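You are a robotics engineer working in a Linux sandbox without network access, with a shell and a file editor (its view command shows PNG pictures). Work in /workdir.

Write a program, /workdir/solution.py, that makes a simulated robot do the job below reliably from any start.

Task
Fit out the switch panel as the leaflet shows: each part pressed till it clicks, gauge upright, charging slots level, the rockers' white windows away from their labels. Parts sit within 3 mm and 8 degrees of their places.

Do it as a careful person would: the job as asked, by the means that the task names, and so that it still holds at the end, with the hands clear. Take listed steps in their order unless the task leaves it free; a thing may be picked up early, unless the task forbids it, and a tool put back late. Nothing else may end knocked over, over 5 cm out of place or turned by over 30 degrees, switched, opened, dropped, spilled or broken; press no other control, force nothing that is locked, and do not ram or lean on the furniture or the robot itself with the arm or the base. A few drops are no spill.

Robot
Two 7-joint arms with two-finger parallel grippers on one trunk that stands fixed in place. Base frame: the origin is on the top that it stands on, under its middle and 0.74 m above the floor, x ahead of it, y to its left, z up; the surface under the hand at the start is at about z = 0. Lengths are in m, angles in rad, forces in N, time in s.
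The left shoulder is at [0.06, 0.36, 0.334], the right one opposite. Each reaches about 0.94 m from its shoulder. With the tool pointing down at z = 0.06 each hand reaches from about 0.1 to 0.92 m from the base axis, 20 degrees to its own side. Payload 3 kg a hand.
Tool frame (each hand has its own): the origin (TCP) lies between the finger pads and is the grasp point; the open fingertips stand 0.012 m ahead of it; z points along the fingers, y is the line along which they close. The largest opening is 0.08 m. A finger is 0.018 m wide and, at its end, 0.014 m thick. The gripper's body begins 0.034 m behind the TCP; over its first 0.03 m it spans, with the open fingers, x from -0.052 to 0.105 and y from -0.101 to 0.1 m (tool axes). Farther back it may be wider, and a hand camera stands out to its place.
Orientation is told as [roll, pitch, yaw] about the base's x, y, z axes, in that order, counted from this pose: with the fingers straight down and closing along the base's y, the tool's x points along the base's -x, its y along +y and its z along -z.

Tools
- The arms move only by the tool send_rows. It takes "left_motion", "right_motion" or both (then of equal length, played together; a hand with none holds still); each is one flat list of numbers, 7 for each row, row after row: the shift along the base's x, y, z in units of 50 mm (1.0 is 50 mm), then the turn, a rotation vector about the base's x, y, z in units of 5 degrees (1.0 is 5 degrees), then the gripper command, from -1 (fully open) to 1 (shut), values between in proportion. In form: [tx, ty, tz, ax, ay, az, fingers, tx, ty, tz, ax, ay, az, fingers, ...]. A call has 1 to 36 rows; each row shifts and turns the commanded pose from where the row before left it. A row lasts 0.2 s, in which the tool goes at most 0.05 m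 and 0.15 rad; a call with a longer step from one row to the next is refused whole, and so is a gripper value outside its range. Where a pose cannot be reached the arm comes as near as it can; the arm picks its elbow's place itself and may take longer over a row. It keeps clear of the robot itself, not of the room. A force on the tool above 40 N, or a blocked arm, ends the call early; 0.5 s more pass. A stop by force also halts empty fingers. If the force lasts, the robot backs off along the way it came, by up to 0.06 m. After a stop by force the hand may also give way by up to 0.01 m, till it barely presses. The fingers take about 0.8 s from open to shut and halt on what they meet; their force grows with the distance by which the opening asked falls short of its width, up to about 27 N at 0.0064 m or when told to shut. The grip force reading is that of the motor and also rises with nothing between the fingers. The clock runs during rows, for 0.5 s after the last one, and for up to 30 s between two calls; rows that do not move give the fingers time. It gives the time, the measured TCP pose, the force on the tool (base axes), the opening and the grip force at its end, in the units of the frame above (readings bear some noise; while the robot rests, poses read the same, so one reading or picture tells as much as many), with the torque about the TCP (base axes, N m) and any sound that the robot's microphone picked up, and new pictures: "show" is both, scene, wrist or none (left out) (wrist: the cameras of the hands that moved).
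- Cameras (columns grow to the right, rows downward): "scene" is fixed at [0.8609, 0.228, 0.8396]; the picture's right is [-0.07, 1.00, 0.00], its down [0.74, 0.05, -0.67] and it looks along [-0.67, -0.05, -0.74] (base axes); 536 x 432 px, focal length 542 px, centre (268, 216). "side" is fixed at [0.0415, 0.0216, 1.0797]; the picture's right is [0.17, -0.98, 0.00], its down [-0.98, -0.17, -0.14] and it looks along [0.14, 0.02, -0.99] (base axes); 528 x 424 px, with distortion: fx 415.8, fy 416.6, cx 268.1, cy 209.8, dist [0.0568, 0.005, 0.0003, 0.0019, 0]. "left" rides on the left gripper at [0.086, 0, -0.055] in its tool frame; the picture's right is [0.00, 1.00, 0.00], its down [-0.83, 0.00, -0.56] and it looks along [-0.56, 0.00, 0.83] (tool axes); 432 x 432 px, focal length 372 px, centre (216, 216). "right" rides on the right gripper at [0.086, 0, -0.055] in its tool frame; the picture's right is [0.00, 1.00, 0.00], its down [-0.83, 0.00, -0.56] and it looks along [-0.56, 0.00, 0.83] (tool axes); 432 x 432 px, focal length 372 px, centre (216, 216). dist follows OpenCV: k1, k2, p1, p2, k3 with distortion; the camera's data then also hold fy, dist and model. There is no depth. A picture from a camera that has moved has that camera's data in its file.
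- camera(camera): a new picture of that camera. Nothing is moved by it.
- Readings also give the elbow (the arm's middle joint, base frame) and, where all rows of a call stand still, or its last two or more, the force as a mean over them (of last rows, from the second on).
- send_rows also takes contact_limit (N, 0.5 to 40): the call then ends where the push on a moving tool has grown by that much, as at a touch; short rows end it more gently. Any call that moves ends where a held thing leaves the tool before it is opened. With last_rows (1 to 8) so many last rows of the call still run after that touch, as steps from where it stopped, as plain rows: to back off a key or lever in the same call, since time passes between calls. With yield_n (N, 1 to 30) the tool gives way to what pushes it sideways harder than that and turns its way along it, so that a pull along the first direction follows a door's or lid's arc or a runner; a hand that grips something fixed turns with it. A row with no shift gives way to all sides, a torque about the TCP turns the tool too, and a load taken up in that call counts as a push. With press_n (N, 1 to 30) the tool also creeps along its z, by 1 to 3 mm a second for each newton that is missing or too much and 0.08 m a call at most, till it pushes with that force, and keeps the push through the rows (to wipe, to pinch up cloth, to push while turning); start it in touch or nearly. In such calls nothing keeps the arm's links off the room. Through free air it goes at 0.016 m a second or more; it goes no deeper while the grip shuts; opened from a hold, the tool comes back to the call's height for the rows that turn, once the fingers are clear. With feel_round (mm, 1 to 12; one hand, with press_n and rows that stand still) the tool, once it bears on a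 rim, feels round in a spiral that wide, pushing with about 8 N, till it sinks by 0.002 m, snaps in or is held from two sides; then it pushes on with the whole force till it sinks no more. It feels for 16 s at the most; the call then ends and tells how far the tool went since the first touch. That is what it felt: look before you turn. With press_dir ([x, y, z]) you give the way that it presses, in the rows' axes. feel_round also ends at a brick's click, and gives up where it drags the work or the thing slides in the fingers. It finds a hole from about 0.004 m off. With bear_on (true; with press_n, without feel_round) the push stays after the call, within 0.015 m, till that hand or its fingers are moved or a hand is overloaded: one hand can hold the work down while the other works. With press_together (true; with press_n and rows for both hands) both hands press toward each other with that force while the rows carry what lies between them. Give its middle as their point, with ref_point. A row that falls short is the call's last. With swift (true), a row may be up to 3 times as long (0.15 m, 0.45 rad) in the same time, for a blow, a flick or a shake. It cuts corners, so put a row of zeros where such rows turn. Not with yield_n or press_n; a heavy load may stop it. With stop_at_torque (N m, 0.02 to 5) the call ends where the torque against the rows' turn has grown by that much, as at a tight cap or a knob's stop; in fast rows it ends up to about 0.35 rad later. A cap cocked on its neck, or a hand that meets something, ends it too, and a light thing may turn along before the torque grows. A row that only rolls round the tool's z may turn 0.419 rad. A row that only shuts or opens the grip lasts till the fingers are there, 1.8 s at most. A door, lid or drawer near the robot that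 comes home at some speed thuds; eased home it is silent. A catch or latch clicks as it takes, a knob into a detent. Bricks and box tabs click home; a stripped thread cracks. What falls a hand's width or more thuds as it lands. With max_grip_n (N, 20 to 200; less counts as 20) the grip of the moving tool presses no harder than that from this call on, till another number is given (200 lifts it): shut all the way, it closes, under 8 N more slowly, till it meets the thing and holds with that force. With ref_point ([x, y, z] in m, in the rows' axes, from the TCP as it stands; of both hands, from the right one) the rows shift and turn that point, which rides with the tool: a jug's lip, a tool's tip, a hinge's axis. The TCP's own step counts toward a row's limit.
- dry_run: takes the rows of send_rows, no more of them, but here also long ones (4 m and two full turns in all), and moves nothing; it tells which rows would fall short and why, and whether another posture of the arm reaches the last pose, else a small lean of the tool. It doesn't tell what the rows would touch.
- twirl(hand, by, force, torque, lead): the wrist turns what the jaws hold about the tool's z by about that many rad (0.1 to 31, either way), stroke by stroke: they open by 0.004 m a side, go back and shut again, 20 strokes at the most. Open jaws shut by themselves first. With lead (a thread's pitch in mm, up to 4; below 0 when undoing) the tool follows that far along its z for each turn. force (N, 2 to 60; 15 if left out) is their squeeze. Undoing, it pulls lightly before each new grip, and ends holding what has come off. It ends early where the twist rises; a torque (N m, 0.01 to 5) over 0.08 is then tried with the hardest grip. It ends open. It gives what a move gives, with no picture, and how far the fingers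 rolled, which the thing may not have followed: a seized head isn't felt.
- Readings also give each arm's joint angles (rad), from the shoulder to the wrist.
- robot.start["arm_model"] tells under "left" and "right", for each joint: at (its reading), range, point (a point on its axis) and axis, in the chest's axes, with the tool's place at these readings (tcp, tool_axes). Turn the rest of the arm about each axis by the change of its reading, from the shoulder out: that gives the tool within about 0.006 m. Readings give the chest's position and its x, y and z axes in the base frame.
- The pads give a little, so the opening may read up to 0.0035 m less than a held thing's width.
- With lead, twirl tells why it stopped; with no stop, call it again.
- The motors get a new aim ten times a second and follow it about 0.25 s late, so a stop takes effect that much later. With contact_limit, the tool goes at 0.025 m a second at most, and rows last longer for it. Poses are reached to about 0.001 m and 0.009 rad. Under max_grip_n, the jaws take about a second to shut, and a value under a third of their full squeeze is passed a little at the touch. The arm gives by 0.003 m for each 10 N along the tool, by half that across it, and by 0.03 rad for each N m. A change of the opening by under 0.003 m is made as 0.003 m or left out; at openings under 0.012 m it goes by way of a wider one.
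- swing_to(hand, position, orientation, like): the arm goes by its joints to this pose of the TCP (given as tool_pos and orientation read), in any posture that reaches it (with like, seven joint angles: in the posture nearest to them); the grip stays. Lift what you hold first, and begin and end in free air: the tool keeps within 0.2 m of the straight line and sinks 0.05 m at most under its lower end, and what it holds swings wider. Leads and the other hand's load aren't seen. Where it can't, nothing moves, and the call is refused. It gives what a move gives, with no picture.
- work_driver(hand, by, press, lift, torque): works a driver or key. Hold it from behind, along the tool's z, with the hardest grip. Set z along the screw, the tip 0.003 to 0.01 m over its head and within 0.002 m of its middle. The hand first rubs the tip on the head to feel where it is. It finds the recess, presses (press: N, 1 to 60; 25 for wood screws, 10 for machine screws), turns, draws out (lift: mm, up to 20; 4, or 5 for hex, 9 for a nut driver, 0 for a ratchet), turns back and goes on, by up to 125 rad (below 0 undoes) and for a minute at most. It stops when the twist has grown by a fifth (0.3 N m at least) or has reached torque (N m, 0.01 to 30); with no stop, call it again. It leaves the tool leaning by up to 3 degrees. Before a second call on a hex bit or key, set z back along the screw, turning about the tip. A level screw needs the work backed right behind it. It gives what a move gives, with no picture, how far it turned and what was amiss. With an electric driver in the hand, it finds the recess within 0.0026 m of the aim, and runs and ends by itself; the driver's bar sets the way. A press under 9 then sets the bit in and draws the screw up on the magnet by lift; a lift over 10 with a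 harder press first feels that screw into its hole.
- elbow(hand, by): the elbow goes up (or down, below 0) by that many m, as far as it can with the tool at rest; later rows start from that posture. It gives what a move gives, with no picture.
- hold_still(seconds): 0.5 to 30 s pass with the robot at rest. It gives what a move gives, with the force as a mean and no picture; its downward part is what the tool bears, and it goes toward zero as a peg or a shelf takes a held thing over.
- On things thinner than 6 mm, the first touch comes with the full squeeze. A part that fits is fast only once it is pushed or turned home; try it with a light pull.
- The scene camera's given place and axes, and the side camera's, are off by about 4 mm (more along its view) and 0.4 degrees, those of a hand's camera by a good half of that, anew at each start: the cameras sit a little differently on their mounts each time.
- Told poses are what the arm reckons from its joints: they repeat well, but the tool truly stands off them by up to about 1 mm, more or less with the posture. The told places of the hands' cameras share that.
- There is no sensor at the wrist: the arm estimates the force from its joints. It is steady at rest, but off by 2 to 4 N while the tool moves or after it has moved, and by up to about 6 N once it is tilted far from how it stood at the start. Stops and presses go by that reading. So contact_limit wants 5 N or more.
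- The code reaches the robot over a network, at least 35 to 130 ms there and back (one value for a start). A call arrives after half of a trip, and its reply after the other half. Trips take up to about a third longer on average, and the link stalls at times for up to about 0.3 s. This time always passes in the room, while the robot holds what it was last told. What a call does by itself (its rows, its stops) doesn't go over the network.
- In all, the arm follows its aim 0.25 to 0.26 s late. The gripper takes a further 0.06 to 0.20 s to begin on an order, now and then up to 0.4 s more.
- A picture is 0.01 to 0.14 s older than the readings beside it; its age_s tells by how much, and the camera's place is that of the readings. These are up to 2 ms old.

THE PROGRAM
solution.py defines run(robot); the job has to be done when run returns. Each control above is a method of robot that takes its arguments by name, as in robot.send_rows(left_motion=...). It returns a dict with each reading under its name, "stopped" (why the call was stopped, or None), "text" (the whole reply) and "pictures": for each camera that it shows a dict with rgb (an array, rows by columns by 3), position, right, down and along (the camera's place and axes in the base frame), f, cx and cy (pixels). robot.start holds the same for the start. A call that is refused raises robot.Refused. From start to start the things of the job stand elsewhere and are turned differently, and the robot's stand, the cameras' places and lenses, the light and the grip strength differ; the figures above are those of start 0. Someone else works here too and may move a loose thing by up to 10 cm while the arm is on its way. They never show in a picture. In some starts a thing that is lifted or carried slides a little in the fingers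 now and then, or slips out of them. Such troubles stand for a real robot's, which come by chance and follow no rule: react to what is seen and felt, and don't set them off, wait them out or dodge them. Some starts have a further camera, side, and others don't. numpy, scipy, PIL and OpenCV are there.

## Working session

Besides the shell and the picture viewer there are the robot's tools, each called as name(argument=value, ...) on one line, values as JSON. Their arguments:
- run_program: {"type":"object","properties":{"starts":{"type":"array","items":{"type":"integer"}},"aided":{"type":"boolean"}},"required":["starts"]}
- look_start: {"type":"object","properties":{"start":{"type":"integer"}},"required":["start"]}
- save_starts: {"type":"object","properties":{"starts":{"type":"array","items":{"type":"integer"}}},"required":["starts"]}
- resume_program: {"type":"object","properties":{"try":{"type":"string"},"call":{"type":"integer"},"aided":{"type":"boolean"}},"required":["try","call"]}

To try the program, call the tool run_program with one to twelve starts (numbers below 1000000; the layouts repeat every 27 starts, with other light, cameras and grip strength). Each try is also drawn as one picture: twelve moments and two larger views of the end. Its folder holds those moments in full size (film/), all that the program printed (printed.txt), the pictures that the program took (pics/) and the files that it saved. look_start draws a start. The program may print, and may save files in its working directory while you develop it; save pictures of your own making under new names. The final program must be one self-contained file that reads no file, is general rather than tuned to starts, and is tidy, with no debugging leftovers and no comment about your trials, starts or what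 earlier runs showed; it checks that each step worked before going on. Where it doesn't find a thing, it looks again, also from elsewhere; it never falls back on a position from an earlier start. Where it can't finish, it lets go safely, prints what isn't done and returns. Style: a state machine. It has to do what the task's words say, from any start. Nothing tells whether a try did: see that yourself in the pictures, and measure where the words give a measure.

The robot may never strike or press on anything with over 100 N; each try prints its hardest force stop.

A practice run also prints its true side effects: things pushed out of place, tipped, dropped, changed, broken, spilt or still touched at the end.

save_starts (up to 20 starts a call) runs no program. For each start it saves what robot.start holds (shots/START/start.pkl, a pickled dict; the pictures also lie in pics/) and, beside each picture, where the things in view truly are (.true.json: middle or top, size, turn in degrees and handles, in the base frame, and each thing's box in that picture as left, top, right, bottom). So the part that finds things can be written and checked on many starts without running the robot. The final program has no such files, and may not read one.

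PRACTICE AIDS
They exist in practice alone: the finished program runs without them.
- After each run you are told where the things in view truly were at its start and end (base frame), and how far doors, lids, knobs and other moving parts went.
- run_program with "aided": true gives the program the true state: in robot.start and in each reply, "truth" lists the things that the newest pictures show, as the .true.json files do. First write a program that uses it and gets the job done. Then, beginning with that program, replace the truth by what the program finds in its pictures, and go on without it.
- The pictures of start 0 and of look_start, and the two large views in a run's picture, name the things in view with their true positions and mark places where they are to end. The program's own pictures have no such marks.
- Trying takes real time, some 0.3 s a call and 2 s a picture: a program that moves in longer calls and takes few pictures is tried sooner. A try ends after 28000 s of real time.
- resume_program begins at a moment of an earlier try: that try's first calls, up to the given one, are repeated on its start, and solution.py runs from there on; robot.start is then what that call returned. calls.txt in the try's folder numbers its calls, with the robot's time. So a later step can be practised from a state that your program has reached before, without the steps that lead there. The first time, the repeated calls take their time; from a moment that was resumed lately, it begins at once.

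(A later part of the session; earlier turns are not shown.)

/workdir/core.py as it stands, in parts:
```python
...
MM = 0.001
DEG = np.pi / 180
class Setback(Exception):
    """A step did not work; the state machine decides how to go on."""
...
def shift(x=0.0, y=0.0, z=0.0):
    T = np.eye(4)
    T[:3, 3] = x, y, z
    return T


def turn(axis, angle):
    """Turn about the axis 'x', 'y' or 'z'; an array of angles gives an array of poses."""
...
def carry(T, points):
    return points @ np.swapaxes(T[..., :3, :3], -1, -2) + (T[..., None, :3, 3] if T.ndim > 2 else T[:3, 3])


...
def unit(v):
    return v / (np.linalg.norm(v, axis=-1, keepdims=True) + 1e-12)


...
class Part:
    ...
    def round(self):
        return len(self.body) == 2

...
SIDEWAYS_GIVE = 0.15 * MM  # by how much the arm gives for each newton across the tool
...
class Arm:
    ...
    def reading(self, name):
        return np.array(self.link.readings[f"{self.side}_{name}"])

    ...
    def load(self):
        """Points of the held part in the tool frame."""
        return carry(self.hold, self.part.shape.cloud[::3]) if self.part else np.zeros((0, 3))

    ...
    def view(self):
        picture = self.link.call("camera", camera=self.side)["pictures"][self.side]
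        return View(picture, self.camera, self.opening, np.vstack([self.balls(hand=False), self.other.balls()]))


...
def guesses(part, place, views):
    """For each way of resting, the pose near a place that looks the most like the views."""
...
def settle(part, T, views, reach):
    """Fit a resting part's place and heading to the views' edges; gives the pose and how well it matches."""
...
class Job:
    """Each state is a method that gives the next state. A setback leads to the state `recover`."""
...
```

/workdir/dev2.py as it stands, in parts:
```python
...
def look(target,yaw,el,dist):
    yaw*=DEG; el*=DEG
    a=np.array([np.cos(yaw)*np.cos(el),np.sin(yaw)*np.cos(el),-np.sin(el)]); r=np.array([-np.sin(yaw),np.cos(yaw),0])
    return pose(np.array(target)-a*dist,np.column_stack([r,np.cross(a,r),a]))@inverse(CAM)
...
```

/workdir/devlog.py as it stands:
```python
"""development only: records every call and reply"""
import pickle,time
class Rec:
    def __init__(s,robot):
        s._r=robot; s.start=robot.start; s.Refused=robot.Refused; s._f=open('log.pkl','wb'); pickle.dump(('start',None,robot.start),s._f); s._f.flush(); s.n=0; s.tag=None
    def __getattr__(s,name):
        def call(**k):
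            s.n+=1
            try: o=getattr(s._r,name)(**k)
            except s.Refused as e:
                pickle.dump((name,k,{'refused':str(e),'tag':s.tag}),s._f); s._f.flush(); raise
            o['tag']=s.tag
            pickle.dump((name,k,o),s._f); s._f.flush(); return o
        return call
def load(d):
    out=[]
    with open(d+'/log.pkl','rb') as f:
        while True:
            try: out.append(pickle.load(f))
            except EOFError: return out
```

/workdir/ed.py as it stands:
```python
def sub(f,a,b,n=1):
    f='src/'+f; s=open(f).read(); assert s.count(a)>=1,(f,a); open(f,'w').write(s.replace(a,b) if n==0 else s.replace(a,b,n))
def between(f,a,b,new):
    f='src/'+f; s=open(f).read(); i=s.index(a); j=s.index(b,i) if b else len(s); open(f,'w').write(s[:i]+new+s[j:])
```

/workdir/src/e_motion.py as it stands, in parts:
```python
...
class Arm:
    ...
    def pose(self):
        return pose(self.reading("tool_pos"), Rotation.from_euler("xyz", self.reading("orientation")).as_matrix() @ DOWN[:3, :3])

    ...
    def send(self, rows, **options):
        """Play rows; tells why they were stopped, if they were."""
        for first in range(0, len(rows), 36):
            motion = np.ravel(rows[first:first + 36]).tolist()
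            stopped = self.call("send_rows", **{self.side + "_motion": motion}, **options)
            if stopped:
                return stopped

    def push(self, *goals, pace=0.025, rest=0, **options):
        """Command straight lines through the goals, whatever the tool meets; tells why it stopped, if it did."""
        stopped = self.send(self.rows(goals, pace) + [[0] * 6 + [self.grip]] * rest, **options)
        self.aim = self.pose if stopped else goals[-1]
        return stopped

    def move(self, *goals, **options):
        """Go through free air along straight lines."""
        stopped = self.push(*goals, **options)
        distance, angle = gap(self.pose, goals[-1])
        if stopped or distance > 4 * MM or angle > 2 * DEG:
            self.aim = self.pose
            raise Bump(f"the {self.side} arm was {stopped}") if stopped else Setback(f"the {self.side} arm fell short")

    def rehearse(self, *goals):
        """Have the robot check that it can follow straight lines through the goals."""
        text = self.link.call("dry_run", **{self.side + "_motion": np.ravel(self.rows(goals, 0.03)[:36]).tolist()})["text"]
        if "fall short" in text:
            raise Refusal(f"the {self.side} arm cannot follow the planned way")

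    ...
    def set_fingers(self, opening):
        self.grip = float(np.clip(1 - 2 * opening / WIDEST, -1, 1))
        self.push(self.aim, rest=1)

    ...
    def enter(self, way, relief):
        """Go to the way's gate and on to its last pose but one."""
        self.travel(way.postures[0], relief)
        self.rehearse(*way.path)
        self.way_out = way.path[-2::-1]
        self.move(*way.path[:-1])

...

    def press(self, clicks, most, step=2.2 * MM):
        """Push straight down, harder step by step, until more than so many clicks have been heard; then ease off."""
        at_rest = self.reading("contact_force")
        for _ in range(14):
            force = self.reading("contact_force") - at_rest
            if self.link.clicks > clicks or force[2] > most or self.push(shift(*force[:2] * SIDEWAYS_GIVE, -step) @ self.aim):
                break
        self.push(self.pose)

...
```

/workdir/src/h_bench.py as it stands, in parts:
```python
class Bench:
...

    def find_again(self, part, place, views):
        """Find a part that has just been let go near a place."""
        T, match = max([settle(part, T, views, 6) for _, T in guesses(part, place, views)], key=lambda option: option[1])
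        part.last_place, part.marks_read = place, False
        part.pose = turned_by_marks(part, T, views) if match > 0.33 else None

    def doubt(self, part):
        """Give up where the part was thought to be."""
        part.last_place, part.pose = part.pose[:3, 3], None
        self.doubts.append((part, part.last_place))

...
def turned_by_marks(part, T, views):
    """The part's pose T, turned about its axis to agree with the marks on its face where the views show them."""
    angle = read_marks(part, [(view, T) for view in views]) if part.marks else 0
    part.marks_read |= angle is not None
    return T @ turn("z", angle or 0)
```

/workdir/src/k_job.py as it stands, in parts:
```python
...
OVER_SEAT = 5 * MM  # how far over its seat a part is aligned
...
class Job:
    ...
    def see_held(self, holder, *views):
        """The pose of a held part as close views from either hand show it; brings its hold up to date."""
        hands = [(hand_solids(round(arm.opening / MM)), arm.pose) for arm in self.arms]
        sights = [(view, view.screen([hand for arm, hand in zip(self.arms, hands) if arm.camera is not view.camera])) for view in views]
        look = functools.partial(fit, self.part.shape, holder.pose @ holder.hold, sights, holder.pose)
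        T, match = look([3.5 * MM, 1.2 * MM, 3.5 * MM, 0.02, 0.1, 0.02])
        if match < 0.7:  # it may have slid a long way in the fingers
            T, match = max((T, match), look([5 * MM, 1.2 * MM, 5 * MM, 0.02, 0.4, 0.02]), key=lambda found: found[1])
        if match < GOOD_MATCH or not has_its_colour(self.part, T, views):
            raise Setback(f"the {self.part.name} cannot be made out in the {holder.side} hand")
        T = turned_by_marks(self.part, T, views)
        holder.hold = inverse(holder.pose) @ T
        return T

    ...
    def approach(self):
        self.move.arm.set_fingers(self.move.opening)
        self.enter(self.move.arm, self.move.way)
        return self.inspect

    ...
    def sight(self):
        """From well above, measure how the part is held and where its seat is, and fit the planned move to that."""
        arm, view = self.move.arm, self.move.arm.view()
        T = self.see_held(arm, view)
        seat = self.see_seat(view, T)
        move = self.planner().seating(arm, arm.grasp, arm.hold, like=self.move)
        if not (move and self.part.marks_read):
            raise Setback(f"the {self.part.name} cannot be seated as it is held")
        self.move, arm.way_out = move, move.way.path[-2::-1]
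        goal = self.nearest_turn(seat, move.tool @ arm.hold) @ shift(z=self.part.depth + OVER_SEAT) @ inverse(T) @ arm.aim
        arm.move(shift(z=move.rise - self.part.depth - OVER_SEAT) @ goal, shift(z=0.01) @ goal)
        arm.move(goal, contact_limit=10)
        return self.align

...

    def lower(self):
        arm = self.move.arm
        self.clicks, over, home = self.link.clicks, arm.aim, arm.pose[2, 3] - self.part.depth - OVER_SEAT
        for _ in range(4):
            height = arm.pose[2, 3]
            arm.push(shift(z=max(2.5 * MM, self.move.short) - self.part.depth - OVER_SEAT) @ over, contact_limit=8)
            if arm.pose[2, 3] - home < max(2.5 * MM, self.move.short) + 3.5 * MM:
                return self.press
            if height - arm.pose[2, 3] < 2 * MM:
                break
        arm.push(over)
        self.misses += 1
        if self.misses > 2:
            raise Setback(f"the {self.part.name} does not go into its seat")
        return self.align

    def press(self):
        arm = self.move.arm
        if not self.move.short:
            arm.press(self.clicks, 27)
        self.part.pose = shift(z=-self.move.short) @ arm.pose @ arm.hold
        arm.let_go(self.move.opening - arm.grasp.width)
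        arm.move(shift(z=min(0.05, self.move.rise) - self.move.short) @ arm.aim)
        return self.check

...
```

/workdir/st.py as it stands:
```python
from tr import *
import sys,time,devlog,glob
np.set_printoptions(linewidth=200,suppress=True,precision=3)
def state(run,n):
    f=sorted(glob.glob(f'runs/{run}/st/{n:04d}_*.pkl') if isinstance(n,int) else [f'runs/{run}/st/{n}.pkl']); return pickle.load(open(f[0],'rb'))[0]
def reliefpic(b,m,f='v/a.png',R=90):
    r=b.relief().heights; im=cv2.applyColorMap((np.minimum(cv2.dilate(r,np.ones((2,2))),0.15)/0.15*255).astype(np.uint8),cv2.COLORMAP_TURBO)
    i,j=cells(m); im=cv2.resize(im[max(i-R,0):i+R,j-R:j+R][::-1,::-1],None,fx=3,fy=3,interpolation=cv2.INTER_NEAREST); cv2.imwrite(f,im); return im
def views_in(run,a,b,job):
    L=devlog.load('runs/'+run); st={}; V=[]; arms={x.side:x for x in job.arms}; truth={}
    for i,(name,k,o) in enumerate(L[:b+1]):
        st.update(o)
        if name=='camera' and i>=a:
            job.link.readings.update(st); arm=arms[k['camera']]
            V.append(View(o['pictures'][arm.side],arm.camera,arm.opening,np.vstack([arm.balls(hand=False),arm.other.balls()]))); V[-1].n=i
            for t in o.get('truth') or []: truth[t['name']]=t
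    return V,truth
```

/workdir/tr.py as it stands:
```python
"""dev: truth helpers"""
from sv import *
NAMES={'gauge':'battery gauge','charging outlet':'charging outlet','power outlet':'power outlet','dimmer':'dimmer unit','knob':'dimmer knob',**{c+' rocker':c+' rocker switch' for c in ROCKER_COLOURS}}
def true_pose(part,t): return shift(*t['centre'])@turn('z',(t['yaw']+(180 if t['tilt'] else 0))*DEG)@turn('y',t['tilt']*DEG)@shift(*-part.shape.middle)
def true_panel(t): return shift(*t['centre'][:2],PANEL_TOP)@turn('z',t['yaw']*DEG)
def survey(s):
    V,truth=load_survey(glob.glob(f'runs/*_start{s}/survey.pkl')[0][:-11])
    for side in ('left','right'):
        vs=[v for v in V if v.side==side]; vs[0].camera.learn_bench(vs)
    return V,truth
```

```bash
cd /workdir; export OPENBLAS_NUM_THREADS=1; grep -B22 -A14 "left arm fell short" runs/023_start48/trace.txt | grep -v "fit panel"| cut -c1-140; ls runs/023_start48/fit | awk -F_ '$1>590 && $1<660' | tr '\n' ' '
```

```text
590 t=913/967 hand_over [blue rocker]
      fit blue r m 0.80 moved [-0.5 -0.1 -1.9] [-0.   2.   0.2] truth-err [ 0.3 -0.4  0.5] tilt 37/34 yaw -90/-90.0
      fit blue r m 0.81 moved [ 0.3 -0.   0.4] [ 0.3 -2.1 -1. ] truth-err [-0.  -0.   0.4] tilt 35/34 yaw -90/-90.0
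601 t=925/982 decide [blue rocker]
601 t=925/982 carry_to_seat [blue rocker] left head 1.2
609 t=940/998 sight [blue rocker]
      fit blue r m 0.65 moved [-0.3  1.4 -1.9] [-0.1 -0.3 -0.5] truth-err [-0.6 -0.5  1.9] tilt 1/1 yaw -17/-17.0
      fit blue r m 0.64 moved [-7.9 -0.3  5.9] [ -0.1 -16.9   0.1] truth-err [-10.6   4.4  -7.5] tilt 17/1 yaw -17/-17.0
612 t=944/1003 align [blue rocker]
      fit blue r m 0.70 moved [ 0.5 -0.1 -0.6] [-1.4  2.7 -1.6] truth-err [ 0.3 -1.6  2.9] tilt 3/0 yaw -16/-17.0
      fit blue r m 0.69 moved [ 0.3 -0.1 -0.5] [-1.4  2.8 -1.6] truth-err [ 0.3 -1.6  2.8] tilt 3/0 yaw -16/-17.0
      fit blue r m 0.67 moved [-0.9 -1.4  1.1] [-0.  -2.7  0. ] truth-err [-0.6 -0.6  1.7] tilt 3/3 yaw -17/-18.0
      fit blue r m 0.61 moved [ 0.8 -0.1  0.3] [ 0.9 -3.7  1.5] truth-err [-0.1 -1.5  3. ] tilt 4/3 yaw -18/-18.0
      fit blue r m 0.67 moved [-1.5  1.   1.4] [ 0.7 -0.2  1.2] truth-err [-1.2 -0.2 -0.5] tilt 1/1 yaw -18/-18.0
      fit blue r m 0.69 moved [-1.6  1.   1.4] [ 0.7 -0.2  1.2] truth-err [-1.2 -0.2 -0.5] tilt 1/1 yaw -18/-18.0
      fit blue r m 0.61 moved [-1.4 -0.4  0.3] [-0.6  4.2 -1.2] truth-err [-0.7 -0.5 -1.3] tilt 4/0 yaw -17/-17.0
      fit blue r m 0.65 moved [-6.1 -1.6  7.1] [ -0.1 -16.5   0.5] truth-err [-10.5   4.7  -7.8] tilt 16/0 yaw -17/-17.0
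   !! the left arm fell short
620 t=953/1019 recover [blue rocker]
621 t=955/1021 decide [blue rocker]
621 t=955/1021 lay_down [blue rocker]
633 t=968/1033 choose [blue rocker]
633 t=968/1047 approach [blue rocker] right body 11.7
643 t=999/1066 inspect [blue rocker]
      fit blue r m 0.64 moved [ 0.7  1.3 -0. ] [-0.3 -0.2  0.4] truth-err [ 1.8 -7.9  8.4] tilt 180/84 yaw -59/121.0
644 t=999/1067 pick [blue rocker] right body 11.8
   !! the right fingers found 3 mm, not the blue rocker
649 t=1008/1072 recover [blue rocker]
650 t=1009/1073 choose [blue rocker]
650 t=1009/1086 approach [blue rocker] right body 12.5
657 t=1032/1099 inspect [blue rocker]
      fit blue r m 0.34 moved [12.  -5.8 -0. ] [-0.   0.   2.9] truth-err [ 4.9 -0.7  8.4] tilt 180/84 yaw -56/121.0
0592_hand_over_blu.jpg 0596_hand_over_blu.jpg 0610_sight_blu.jpg 0610_sight_pan.jpg 0613_align_blu.jpg 0613_align_pan.jpg 0615_align_blu.jpg 0615_align_pan.jpg 0617_align_blu.jpg 0617_align_pan.jpg 0619_align_blu.jpg 0619_align_pan.jpg 0644_inspect_blu.jpg 0658_inspect_blu.jpg 
```

```bash
cd /workdir; export OPENBLAS_NUM_THREADS=1; cat > t69.py <<'E'
from st import *
run='023_start48'
job=state(run,'0612_align'); V,t=views_in(run,612,619,job); v=V[-1]
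a=cv2.resize(v.rgb[130:400,80:350,::-1],(540,540),interpolation=cv2.INTER_CUBIC)
f=cv2.imread(f'runs/{run}/fit/0619_align_blu.jpg')[260:800,160:700]
j2=state(run,'0633_choose'); V2,t2=views_in(run,625,633,j2); p=j2.part
for sc,T in guesses(p,p.last_place,V2):
    T2,m=settle(p,T,V2,6); print('   ',round(sc,2),round(m,2),carry(T2,p.shape.middle),round(np.arccos(T2[2,2].clip(-1,1))/DEG))
print(p.last_place,t2[NAMES[p.name]])
g=cv2.resize(cv2.imread(f'runs/{run}/fit/0644_inspect_blu.jpg'),(360,360))
cv2.imwrite('v/a.png',np.vstack([np.hstack([a,f]),np.hstack([cv2.resize(x.rgb[:,:,::-1],(360,360)) for x in V2[-2:]]+[g])]))
E
python t69.py
```

```text
    0.03 0.0 [0.345 0.16  0.02 ] 0
    0.1 0.0 [0.349 0.164 0.012] 84
    0.12 0.39 [0.344 0.166 0.02 ] 180
    0.17 0.0 [0.353 0.165 0.021] 82
[0.364 0.143 0.   ] {'name': 'blue rocker switch', 'centre': [0.343, 0.175, 0.012], 'size': [0.026, 0.044, 0.041], 'yaw': 121.0, 'tilt': 84, 'foot_top_z': [-0.003, 0.027]}
```

View /workdir/v/a.png

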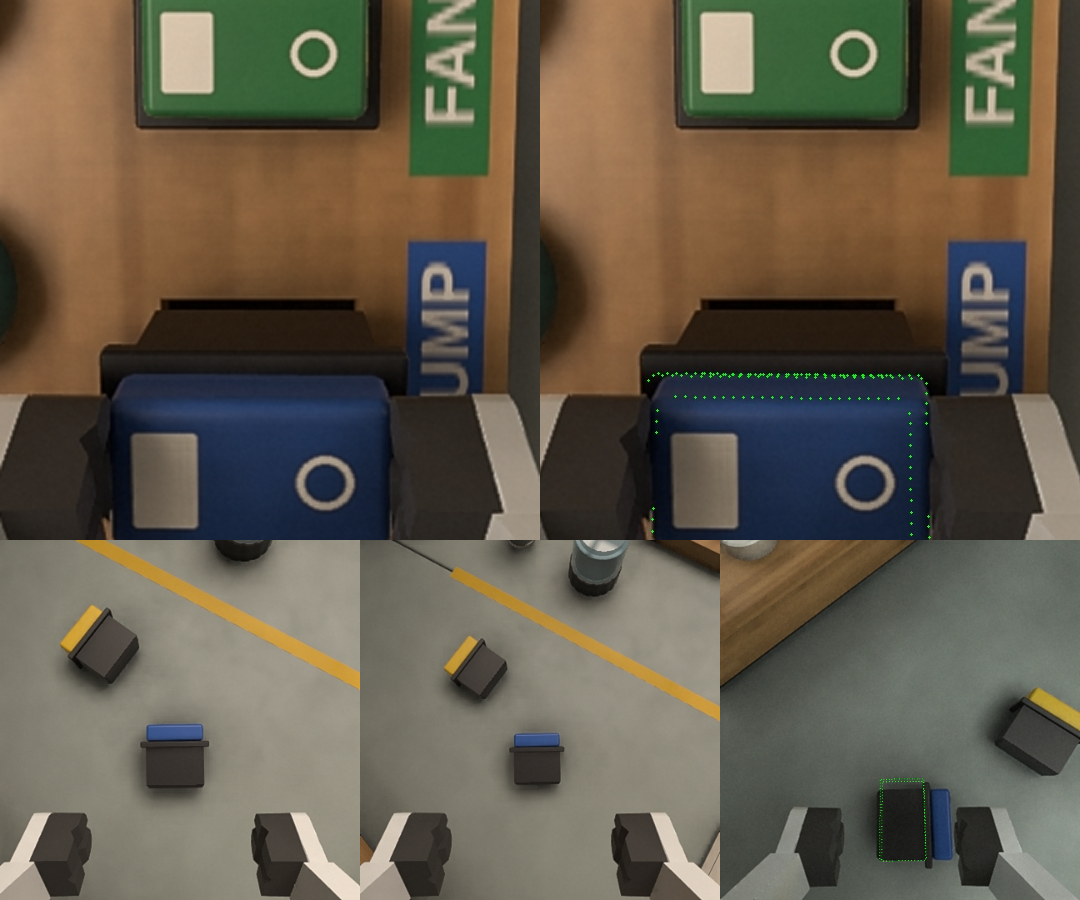

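```bash
cd /workdir; export OPENBLAS_NUM_THREADS=1; cat > t70.py <<'E'
"""descents that missed"""
from st import *
for run in sys.argv[1:]:
    T=[l.split() for l in open(f'runs/{run}/trace.txt') if l[:1].isdigit()]; L=None
    for a,b in zip(T,T[1:]):
        if a[2]=='lower' and b[2]!='press':
            L=L or devlog.load('runs/'+run); out=[]
            for n,k,o in L[int(a[0])+1:int(b[0])+1]:
                h='left' if 'left_motion' in k else 'right'; p0=next(x[2][h+'_tool_pos'] for x in L[int(a[0])::-1] if h+'_tool_pos' in x[2])
                out.append(f"{((np.array(o[h+'_tool_pos'])-p0)*1e3).round(1).tolist()} F{o[h+'_contact_force']}")
            print(run[-2:],a[0],a[3][1:],' | '.join(out[:-1]))
E
python t70.py 023_start27 023_start39 023_start40 023_start48 023_start53 022_start29 022_start45 022_start41 022_start37 | cut -c1-210
```

```text
27 738 yellow [-0.5, 0.0, -7.0] F[-0.9, -0.4, 0.4] | [-0.5, -0.2, -7.4] F[0.3, 2.0, 0.3]
27 742 yellow [0.8, 1.0, -6.7] F[-0.6, 0.8, 1.0] | [0.9, 1.0, -7.2] F[-0.5, 1.5, 0.2]
27 748 yellow [0.4, -0.1, -8.0] F[-1.3, 0.7, -0.2] | [0.4, -0.1, -8.0] F[-0.3, 0.5, 0.0]
39 105 gauge] [-0.1, -0.6, -3.4] F[0.8, -1.2, -1.3] | [0.2, -0.5, -3.9] F[3.0, -2.3, -0.9]
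39 211 power [0.1, 0.4, -7.7] F[0.2, -0.7, 0.7] | [0.0, 0.2, -7.8] F[-0.4, -0.6, 0.0]
39 222 power [0.1, 0.4, -7.3] F[0.4, -0.3, -1.5] | [0.2, 0.6, -7.4] F[-1.0, -0.8, 0.1]
39 226 power [-0.1, 0.1, -18.9] F[-0.8, 0.0, 0.8] | [-0.1, 0.0, -19.1] F[-0.3, -0.8, 0.5]
39 463 green [0.6, -0.4, -13.8] F[1.1, 1.0, 0.0] | [0.6, -0.3, -13.8] F[1.5, 1.1, 0.1]
39 467 green [0.3, -0.4, -12.8] F[-2.0, 1.4, 0.1] | [0.4, -0.3, -13.2] F[-0.8, 2.2, 0.6]
40 532 blue [0.2, -0.3, -6.8] F[-0.3, 1.0, 0.2] | [0.3, -0.5, -7.2] F[-1.1, 0.3, 2.0]
40 538 blue [-0.1, -0.8, -5.9] F[0.0, 1.0, 0.6] | [-0.5, -1.3, -17.2] F[-0.2, -1.7, 0.1] | [-0.8, -0.6, -17.4] F[-0.2, 1.3, -0.5]
40 545 blue [0.5, -0.3, -6.2] F[-1.2, 0.6, 0.0] | [0.7, -0.4, -6.4] F[-0.9, 0.1, 0.0]
40 562 blue [0.1, -0.1, -6.2] F[-1.5, 0.6, -0.7] | [0.1, -0.7, -6.7] F[-0.9, 0.0, -0.7]
40 573 blue [0.0, 0.3, -6.6] F[-1.1, 0.8, -0.3] | [0.0, -0.1, -7.0] F[-1.7, 1.1, 0.1]
40 642 yellow [-0.2, 0.0, -5.4] F[-1.0, 0.5, 0.3] | [-0.2, -0.1, -5.6] F[-1.6, 1.2, -0.3]
53 184 power [-0.1, 0.1, -7.1] F[-1.9, 1.2, -1.0] | [-0.1, 0.1, -7.2] F[-1.6, -0.1, -0.3]
45 215 power [0.2, -0.1, -7.9] F[0.7, -0.3, -0.3] | [0.0, -0.3, -8.1] F[0.6, -0.4, 0.7]
45 225 power [0.1, -0.2, -8.3] F[1.6, 1.1, 0.8] | [0.2, 0.0, -8.4] F[1.1, 1.4, 1.8]
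45 231 power [0.1, -0.2, -7.9] F[0.2, -0.4, -0.1] | [0.2, -0.3, -8.0] F[0.4, -0.3, 1.1]
45 245 power [0.3, -0.3, -8.9] F[0.8, 1.8, 0.1] | [0.4, -0.4, -9.1] F[0.8, 1.8, 0.2]
45 767 blue [0.2, -0.4, -6.5] F[1.0, 1.8, 0.6] | [0.1, -0.2, -6.5] F[0.9, 2.1, 0.6]
41 335 knob] [0.4, -0.4, -4.8] F[3.0, -0.8, 1.0] | [0.5, -0.6, -4.8] F[0.8, -0.8, 0.2]
41 346 knob] [0.3, -0.7, -2.3] F[1.6, 0.8, 2.6] | [0.3, -0.6, -2.4] F[1.0, 0.8, 2.4]
41 350 knob] [0.2, -0.4, -1.9] F[0.4, -0.5, 0.3]
37 200 gauge] [-0.3, -0.3, -8.4] F[-2.2, 0.2, 2.7] | [-0.4, -0.1, -8.5] F[-1.4, 1.6, 2.1]
37 208 gauge] [-0.2, 0.5, -8.4] F[0.3, 0.0, 1.8] | [0.3, 0.1, -9.2] F[0.6, -0.5, 0.2]
```

```bash
cd /workdir; export OPENBLAS_NUM_THREADS=1; python - <<'E'
from ed import *
between('k_job.py','    def lower(self):','    def press(self):','''    def lower(self):
        """Lower the part into its seat. If it bears on the rim, feel round for the hole; if that fails, align it anew."""
        arm, over = self.move.arm, self.move.arm.aim
        drop = self.part.depth + OVER_SEAT - max(2.5 * MM, self.move.short)
        self.clicks, inside = self.link.clicks, arm.pose[2, 3] - drop + 3.5 * MM
        for _ in range(4):
            height = arm.pose[2, 3]
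            arm.push(shift(z=-drop) @ over, contact_limit=8)
            if arm.pose[2, 3] < inside or height - arm.pose[2, 3] < 2 * MM:
                break
        if arm.pose[2, 3] > inside:
            arm.feel_round()
        if arm.pose[2, 3] < inside:
            return self.press
        arm.push(shift(z=over[2, 3] - arm.aim[2, 3]) @ arm.aim)
        self.misses += 1
        if self.misses > 2:
            raise Setback(f"the {self.part.name} does not go into its seat")
        return self.align

''')
sub('e_motion.py','''    def press(self, clicks''','''    def feel_round(self):
        """With the held part bearing on a rim, feel round for the hole and push the part in as far as it goes lightly."""
        self.send([[0] * 6 + [self.grip]] * 2, press_n=12, press_dir=[0, 0, -1], feel_round=3)
        self.aim = self.pose

    def press(self, clicks''')
sub('k_job.py','''            T, match = max((T, match), look([5 * MM, 1.2 * MM, 5 * MM, 0.02, 0.4, 0.02]), key=lambda found: found[1])
''','''            slid_far = look([5 * MM, 1.2 * MM, 5 * MM, 0.02, 0.4, 0.02])
            T, match = slid_far if slid_far[1] > match + 0.12 else (T, match)
''')
between('h_bench.py','    def find_again(','    def doubt(','''    def find_again(self, part, place, views):
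        """Find a part that has just been let go at a place; it may have toppled."""
        places = [place, *(place + 0.035 * turn("z", np.arange(0, 360, 60) * DEG)[:, :3, 0])]
        likeliest = sorted((guess for near in places for guess in guesses(part, near, views)), key=lambda guess: -guess[0])[:8]
        T, match = max((settle(part, T, views, 6) for _, T in likeliest), key=lambda option: option[1])
        part.last_place, part.marks_read = place, False
        part.pose = turned_by_marks(part, T, views) if match > 0.36 else None

''')
sub('e_motion.py','        self.rehearse(*way.path)\n','        self.rehearse(*way.path, *way.path[-2::-1])\n')
sub('k_job.py','''        arm.set_fingers(self.move.opening)
        arm.way_out = [hover, gate]
''','''        arm.rehearse(hover, tool, hover, gate)
        arm.set_fingers(self.move.opening)
        arm.way_out = [hover, gate]
''')
sub('k_job.py','''        self.move, arm.way_out = move, move.way.path[-2::-1]
''','''        gate, hover, tool = move.way.path
        arm.rehearse(hover, tool, hover, gate)
        self.move, arm.way_out = move, [hover, gate]
''')
E
sh build.sh; python - <<'E'
from st import *
for run,n in ('022_start29',797),('022_start45',891),('022_start53',108),('023_start48',633):
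    job=state(run,f'{n:04d}_choose'); V,t=views_in(run,n-5,n,job); p=job.part; tt=t[NAMES[p.name]]; t0=time.time()
    job.bench.find_again(p,p.last_place,V); print(run,tt['centre'],tt['tilt'],p.pose is not None and (carry(p.pose,p.shape.middle),np.arccos(p.pose[2,2])/DEG),time.time()-t0)
E
echo "/workdir/runs/023_start40/st/0532_lower.pkl" > resume.txt; cat > solution.py <<'E'
import sys
sys.path.insert(0,'/workdir')
import devrun
def run(robot):
    devrun.run(robot,stop=lambda job,name: name in('choose','recover'))
E
```

```text
022_start29 [0.343, 0.156, 0.012] 84 (array([0.343, 0.156, 0.012]), np.float64(84.5)) 0.898360013961792
022_start45 [0.366, 0.163, 0.021] 0 (array([0.364, 0.163, 0.02 ]), np.float64(0.0)) 0.9028236865997314
022_start53 [0.433, -0.078, 0.02] 0 (array([ 0.432, -0.077,  0.02 ]), np.float64(0.0)) 0.640784502029419
023_start48 [0.343, 0.175, 0.012] 84 (array([0.343, 0.174, 0.012]), np.float64(84.5)) 0.6913390159606934
```

resume_program(try="023_start40", call=532, aided=true)

```text
start 40: the program ran to its end; ended at 813 s after 6 calls; force stops 0; side effects: sp rocker blue is still touched; picture: runs/024_start40/film.png
truly, at the start (base frame, m): switch panel middle [0.27, -0.015, 0.026], turned -90.0 degrees; battery gauge middle [0.274, -0.23, 0.02], turned -9.0 degrees; charging outlet middle [0.442, -0.14, 0.021], turned 82.0 degrees; power outlet middle [0.448, -0.224, 0.015], turned -106.0 degrees; dimmer unit middle [0.433, 0.047, 0.016], turned 107.0 degrees; dimmer knob middle [0.148, -0.252, 0.01], turned -44.0 degrees; yellow rocker switch middle [0.236, 0.248, 0.012], turned 102.0 degrees; blue rocker switch middle [0.124, 0.087, 0.012], turned 20.0 degrees; green rocker switch middle [0.391, 0.174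, 0.012], turned 104.0 degrees; red rocker switch middle [0.444, -0.033, 0.012], turned 116.0 degrees; leaflet middle [0.599, -0.015, 0.133], turned -90.0 degrees; red hose tail middle [0.381, 0.44, 0.031], turned -90.0 degrees; strainer bowl middle [0.3, 0.355, 0.028], turned -90.0 degrees; yellow hose tail middle [0.327, 0.44, 0.031], turned -90.0 degrees; hose tail holder middle [0.3, 0.44, 0.01], turned -90.0 degrees; blue hose tail middle [0.273, 0.44, 0.031], turned -90.0 degrees
truly, at the end (base frame, m): switch panel middle [0.265, -0.014, 0.026], turned -90.0 degrees; battery gauge middle [0.301, 0.071, 0.043], turned -91.0 degrees; charging outlet middle [0.301, 0.0, 0.042], turned -90.0 degrees; power outlet middle [0.301, -0.055, 0.042], turned 91.0 degrees; dimmer unit middle [0.301, -0.111, 0.051], turned 90.0 degrees; dimmer knob middle [0.301, -0.111, 0.07], turned 149.0 degrees; yellow rocker switch middle [0.236, 0.248, 0.012], turned 102.0 degrees; blue rocker switch middle [0.237, 0.016, 0.077], turned -90.0 degrees; green rocker switch middle [0.237, -0.042, 0.046], turned -89.0 degrees; red rocker switch middle [0.237, -0.098, 0.046], turned -89.0 degrees; strainer screen middle [0.22, 0.355, 0.026], turned -90.0 degrees; leaflet middle [0.599, -0.015, 0.133], turned -90.0 degrees; strainer bowl middle [0.3, 0.355, 0.028], turned -90.0 degrees; rack upright middle [0.267, -0.378, 0.058], turned -90.0 degrees; green hose tail middle [0.219, 0.44, 0.031], turned -90.0 degrees; blue hose tail middle [0.273, 0.44, 0.031], turned -90.0 degrees
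```

```bash
cd /workdir; export OPENBLAS_NUM_THREADS=1; cut -c1-160 runs/024_start40/trace.txt; python - <<'E'
from st import *
L=devlog.load('runs/024_start40')
for n,k,o in L[1:]:
    h='left' if 'left_motion' in k else 'right'
    print(n,{a:b for a,b in k.items() if 'motion' not in a},o.get('clock'),o.get(h+'_tool_pos'),o.get(h+'_contact_force'),o.get('stopped'))
    if 'feel_round' in k: print([l for l in o['text'].split('\n') if not l.startswith(('left_','right_','chest','clock'))][:4])
E
```

```text
532 t=790/0 lower [blue rocker]
536 t=811/31 align [blue rocker]
      fit blue r m 0.58 moved [-1.1 -0.4 -2.3] [ 0.5  8.4 -0. ] truth-err [ 1.  -1.1 -0.5] tilt 8/12 yaw -90/-90.0
      fit blue r m 0.61 moved [-2.1 -0.7 -2. ] [-0.  10.7  0.2] truth-err [ 0.9 -1.2 -0.2] tilt 11/12 yaw -90/-90.0
      fit panel m 0.91 moved [-2.3 -4.   1. ] [-0.3  0.   0.7] truth-err [ 0.5 -0.8  0.3] tilt 0/0 yaw -90/-90.0
   !! the left arm fell short
538 t=813/35 recover [blue rocker]
send_rows {'contact_limit': 8} 791.7 [0.2405, 0.0067, 0.0964] [-1.0, 0.5, 0.0] stopped in row 1 (left hand): the force on the tool changed by as much as was asked; the commanded pose now lies on the row's line, as far along as the tool got
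send_rows {'contact_limit': 8} 792.7 [0.2405, 0.0065, 0.0961] [-0.5, 0.7, 0.3] stopped in row 1 (left hand): the force on the tool changed by as much as was asked; the commanded pose now lies on the row's line, as far along as the tool got
send_rows {'press_n': 12, 'press_dir': [0, 0, -1], 'feel_round': 3} 809.9 [0.2367, 0.01, 0.0937] [-2.3, -3.5, 9.4] None
["left joints allow a turn about the tool's z of: [4.014, -3.142]", 'the left tool went since the first touch: [-0.0037, 0.0037, -0.0025]']
send_rows {} 810.6 [0.2373, 0.0125, 0.1003] [0.0, 0.3, -0.5] None
camera {'camera': 'left'} None None None None
send_rows {} 813.1 [0.2369, 0.0102, 0.1011] [-2.7, -0.8, -0.1] None
```

```bash
cd /workdir; cat > exp1.py <<'E'
import sys
sys.path.insert(0,'/workdir')
import devrun,core
from core import *
def run(robot):
    def lower(self):
        arm,over=self.move.arm,self.move.arm.aim; z0=arm.pose[:3,3].copy()
        def show(tag):
            arm.view(); t={x['name']:x for x in self.link.readings['truth']}; p=t.get(devrun.NAMES[self.part.name]); pa=t.get('switch panel')
            print(tag,((arm.pose[:3,3]-z0)*1e3).round(1),arm.reading('contact_force'),p and (p['centre'],p['tilt'],p['yaw']),pa and (pa['centre'],pa['yaw']))
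        show('start'); print('tool axes',arm.pose[:3,:3].round(2).T.tolist())
        arm.push(shift(z=-0.02)@over,contact_limit=8); show('touch')
        rest=arm.reading('contact_force')
        for i in range(7):
            f=arm.reading('contact_force')-rest
            arm.push(shift(*f[:2]*SIDEWAYS_GIVE,-1.8*MM)@arm.aim); show(i)
            if arm.reading('contact_force')[2]-rest[2]>22: break
    core.Job.lower=lower
    devrun.run(robot)
E
cp exp1.py solution.py
```

```text
(no output)
```

resume_program(try="023_start40", call=532, aided=true)

```text
start 40: the program ran to its end; ended at 798 s after 17 calls; force stops 0; side effects: sp rocker blue is still touched; picture: runs/025_start40/film.png
truly, at the start (base frame, m): switch panel middle [0.27, -0.015, 0.026], turned -90.0 degrees; battery gauge middle [0.274, -0.23, 0.02], turned -9.0 degrees; charging outlet middle [0.442, -0.14, 0.021], turned 82.0 degrees; power outlet middle [0.448, -0.224, 0.015], turned -106.0 degrees; dimmer unit middle [0.433, 0.047, 0.016], turned 107.0 degrees; dimmer knob middle [0.148, -0.252, 0.01], turned -44.0 degrees; yellow rocker switch middle [0.236, 0.248, 0.012], turned 102.0 degrees; blue rocker switch middle [0.124, 0.087, 0.012], turned 20.0 degrees; green rocker switch middle [0.391, 0.174, 0.012], turned 104.0 degrees; red rocker switch middle [0.444, -0.033, 0.012], turned 116.0 degrees; leaflet middle [0.599, -0.015, 0.133], turned -90.0 degrees; red hose tail middle [0.381, 0.44, 0.031], turned -90.0 degrees; strainer bowl middle [0.3, 0.355, 0.028], turned -90.0 degrees; yellow hose tail middle [0.327, 0.44, 0.031], turned -90.0 degrees; hose tail holder middle [0.3, 0.44, 0.01], turned -90.0 degrees; blue hose tail middle [0.273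, 0.44, 0.031], turned -90.0 degrees
truly, at the end (base frame, m): switch panel middle [0.269, -0.017, 0.026], turned -91.0 degrees; battery gauge middle [0.306, 0.069, 0.043], turned -92.0 degrees; charging outlet middle [0.305, -0.002, 0.042], turned -91.0 degrees; power outlet middle [0.304, -0.057, 0.042], turned 91.0 degrees; dimmer unit middle [0.303, -0.113, 0.051], turned 89.0 degrees; dimmer knob middle [0.303, -0.113, 0.07], turned 148.0 degrees; yellow rocker switch middle [0.236, 0.248, 0.012], turned 102.0 degrees; blue rocker switch middle [0.241, 0.01, 0.069], turned -90.0 degrees; green rocker switch middle [0.24, -0.044, 0.046], turned -90.0 degrees; red rocker switch middle [0.239, -0.1, 0.046], turned -90.0 degrees; leaflet middle [0.599, -0.015, 0.133], turned -90.0 degrees; strainer screen middle [0.22, 0.355, 0.026], turned -90.0 degrees; strainer bowl middle [0.3, 0.355, 0.028], turned -90.0 degrees; rack upright middle [0.267, -0.378, 0.058], turned -90.0 degrees; rack upright middle [0.267, -0.43, 0.058], turned -90.0 degrees; upright holder middle [0.26, -0.43, 0.012], turned -90.0 degrees
start [0. 0. 0.] [-0.8  1.6  1.4] ([0.241, 0.013, 0.078], 2, -91.0) ([0.269, -0.017, 0.026], -91.0)
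tool axes [[0.01, 0.98, -0.18], [1.0, -0.01, 0.0], [0.0, -0.18, -0.98]]
touch [ 0.  -0.6 -7. ] [-0.1  0.7 -0.7] ([0.24, 0.013, 0.071], 3, -91.0) ([0.269, -0.017, 0.026], -91.0)
0 [ 0.1 -0.6 -7. ] [0.1 0.  1.6] ([0.241, 0.013, 0.071], 3, -91.0) ([0.269, -0.017, 0.026], -91.0)
1 [ 0.2 -0.7 -7. ] [-1.3  0.5  6.8] ([0.241, 0.013, 0.071], 4, -90.0) ([0.269, -0.017, 0.026], -91.0)
2 [ 0.2 -1.3 -7.4] [-3.8 -0.7 12.9] ([0.241, 0.012, 0.071], 4, -90.0) ([0.269, -0.017, 0.026], -91.0)
3 [ 0.2 -2.  -7.7] [-4.4 -1.9 16. ] ([0.241, 0.012, 0.071], 5, -90.0) ([0.269, -0.017, 0.026], -91.0)
4 [ 0.2 -3.4 -8.7] [-1.8 -2.  17.6] ([0.241, 0.011, 0.07], 8, -90.0) ([0.269, -0.017, 0.026], -91.0)
5 [ 0.2 -4.  -9.2] [-0.9 -3.  18.6] ([0.241, 0.011, 0.07], 9, -90.0) ([0.269, -0.017, 0.026], -91.0)
6 [  0.3  -5.7 -10.5] [-0.4 -5.1 20.4] ([0.241, 0.01, 0.069], 12, -90.0) ([0.269, -0.017, 0.026], -91.0)
```

```bash
cd /workdir; grep -B9 "^532 .*lower" runs/023_start40/trace.txt | cut -c1-130; cat > exp1.py <<'E'
import sys
sys.path.insert(0,'/workdir')
import devrun,core
from core import *
def run(robot):
    def lower(self):
        arm,over=self.move.arm,self.move.arm.aim; z0=arm.pose[:3,3].copy()
        ex=unit(arm.pose[:3,0]*[1,1,0]); ey=unit(arm.pose[:3,1]*[1,1,0])
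        def show(tag):
            arm.view(); t={x['name']:x for x in self.link.readings['truth']}; p=t.get(devrun.NAMES[self.part.name]); pa=t.get('switch panel')
            d=(arm.pose[:3,3]-z0)*1e3
            print(tag,np.round([d@ex,d@ey,d[2]],1),p and (p['centre'],p['tilt']),pa and (pa['centre'][:2],pa['yaw']))
        for dx,dy in [(x,0) for x in (-4.5,-3.5,-2.5,-2,-1.5,-1,-0.5,0,1,2,3)]+[(-1.5,y) for y in (-2.5,-1.5,-0.8,0.8,1.5,2.5)]:
            o=shift(*(dx*ex+dy*ey)*MM)@over
            arm.push(shift(z=0.004)@o,o); arm.push(shift(z=-0.011)@o,contact_limit=6); show((dx,dy)); arm.push(o)
    core.Job.lower=lower
    devrun.run(robot)
E
cp exp1.py solution.py
```

```text
      fit panel m 0.99 moved [ 0.1 -0.1  1. ] [-0.3 -0.1 -0. ] truth-err [-0.2 -0.4  0.4] tilt 0/0 yaw -91/-91.0
527 t=786/871 align [blue rocker]
      fit blue r m 0.70 moved [1.1 0.2 0. ] [ 0.1 -1.  -0.1] truth-err [ 0.4 -1.9 -1.2] tilt 1/1 yaw -91/-91.0
      fit panel m 0.98 moved [-0.1  0.2  0.8] [-0.2 -0.  -0.1] truth-err [-0.  -0.3  0.3] tilt 0/0 yaw -91/-91.0
      fit blue r m 0.67 moved [-0.1 -0.4  0. ] [-0.  -0.1  0.1] truth-err [ 0.4 -1.9 -0.6] tilt 0/0 yaw -91/-91.0
      fit blue r m 0.70 moved [ 0.4 -0.4 -0.6] [-0.1 -2.   0. ] truth-err [ 0.4 -2.1 -0.2] tilt 2/0 yaw -91/-91.0
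      fit panel m 0.98 moved [ 0.1 -0.2  0.9] [-0.2 -0.  -0. ] truth-err [-0.2 -0.5  0.3] tilt 0/0 yaw -91/-91.0
      fit blue r m 0.72 moved [-0.   0.7 -0.1] [-0.2 -0.1 -0.2] truth-err [ 0.4 -1.9 -0.8] tilt 0/2 yaw -90/-91.0
      fit panel m 0.96 moved [0.  0.4 0.8] [-0.2 -0.   0. ] truth-err [ 0.2 -0.5  0.2] tilt 0/0 yaw -91/-91.0
532 t=790/879 lower [blue rocker]
```

resume_program(try="023_start40", call=532, aided=true)

```text
start 40: the program ran to its end; ended at 841 s after 68 calls; force stops 0; side effects: sp rocker blue is still touched; picture: runs/026_start40/film.png
truly, at the start (base frame, m): switch panel middle [0.27, -0.015, 0.026], turned -90.0 degrees; battery gauge middle [0.274, -0.23, 0.02], turned -9.0 degrees; charging outlet middle [0.442, -0.14, 0.021], turned 82.0 degrees; power outlet middle [0.448, -0.224, 0.015], turned -106.0 degrees; dimmer unit middle [0.433, 0.047, 0.016], turned 107.0 degrees; dimmer knob middle [0.148, -0.252, 0.01], turned -44.0 degrees; yellow rocker switch middle [0.236, 0.248, 0.012], turned 102.0 degrees; blue rocker switch middle [0.124, 0.087, 0.012], turned 20.0 degrees; green rocker switch middle [0.391, 0.174, 0.012], turned 104.0 degrees; red rocker switch middle [0.444, -0.033, 0.012], turned 116.0 degrees; leaflet middle [0.599, -0.015, 0.133], turned -90.0 degrees; red hose tail middle [0.381, 0.44, 0.031], turned -90.0 degrees; strainer bowl middle [0.3, 0.355, 0.028], turned -90.0 degrees; yellow hose tail middle [0.327, 0.44, 0.031], turned -90.0 degrees; hose tail holder middle [0.3, 0.44, 0.01], turned -90.0 degrees; blue hose tail middle [0.273, 0.44, 0.031], turned -90.0 degrees
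truly, at the end (base frame, m): switch panel middle [0.269, -0.015, 0.026], turned -91.0 degrees; battery gauge middle [0.307, 0.07, 0.043], turned -92.0 degrees; charging outlet middle [0.305, -0.001, 0.042], turned -91.0 degrees; power outlet middle [0.305, -0.056, 0.042], turned 90.0 degrees; dimmer unit middle [0.304, -0.112, 0.051], turned 89.0 degrees; dimmer knob middle [0.304, -0.112, 0.07], turned 148.0 degrees; blue rocker switch middle [0.243, 0.012, 0.08], turned -91.0 degrees; green rocker switch middle [0.241, -0.043, 0.046], turned -90.0 degrees; red rocker switch middle [0.24, -0.099, 0.046], turned -90.0 degrees; leaflet middle [0.599, -0.015, 0.133], turned -90.0 degrees; strainer screen middle [0.22, 0.355, 0.026], turned -90.0 degrees; strainer bowl middle [0.3, 0.355, 0.028], turned -90.0 degrees; rack upright middle [0.267, -0.378, 0.058], turned -90.0 degrees; rack upright middle [0.267, -0.43, 0.058], turned -90.0 degrees; green hose tail middle [0.219, 0.44, 0.031], turned -90.0 degrees; blue hose tail middle [0.273, 0.44, 0.031], turned -90.0 degrees
(-4.5, 0) [-4.9  0.7 -6. ] ([0.241, 0.008, 0.072], 2) ([0.269, -0.017], -91.0)
(-3.5, 0) [-3.5 -0.7 -7.8] ([0.24, 0.01, 0.07], 4) ([0.268, -0.017], -91.0)
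(-2.5, 0) [ -3.3   0.3 -11. ] ([0.241, 0.01, 0.067], 4) ([0.268, -0.017], -91.0)
(-2, 0) [ -2.8   0.5 -10.4] ([0.241, 0.011, 0.068], 4) ([0.268, -0.017], -91.0)
(-1.5, 0) [ -2.7   0.3 -10.6] ([0.241, 0.011, 0.067], 3) ([0.269, -0.017], -91.0)
(-1, 0) [ -2.3   0.7 -11. ] ([0.241, 0.011, 0.067], 3) ([0.269, -0.016], -91.0)
(-0.5, 0) [ -1.5   0.3 -10.4] ([0.241, 0.012, 0.068], 3) ([0.269, -0.016], -91.0)
(0, 0) [ -1.4   0.1 -10.5] ([0.241, 0.012, 0.068], 2) ([0.269, -0.016], -91.0)
(1, 0) [ 0.2  1.  -7.5] ([0.241, 0.013, 0.071], 3) ([0.269, -0.016], -91.0)
(2, 0) [ 1.2 -0.1 -7.4] ([0.24, 0.015, 0.071], 3) ([0.269, -0.016], -91.0)
(3, 0) [ 2.9  1.  -7.8] ([0.241, 0.017, 0.071], 5) ([0.269, -0.016], -91.0)
(-1.5, -2.5) [-1.6 -2.6 -7.1] ([0.238, 0.012, 0.072], 5) ([0.269, -0.016], -91.0)
(-1.5, -1.5) [-2.5 -1.4 -7.3] ([0.239, 0.011, 0.072], 5) ([0.269, -0.016], -91.0)
(-1.5, -0.8) [ -2.    0.6 -10.3] ([0.241, 0.012, 0.069], 4) ([0.269, -0.016], -91.0)
(-1.5, 0.8) [ -1.7   1.5 -10.1] ([0.242, 0.012, 0.069], 4) ([0.269, -0.016], -91.0)
(-1.5, 1.5) [-1.5  2.6 -7.8] ([0.243, 0.012, 0.071], 4) ([0.269, -0.016], -91.0)
(-1.5, 2.5) [ -1.6   1.8 -11. ] ([0.242, 0.012, 0.068], 4) ([0.269, -0.016], -91.0)
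```

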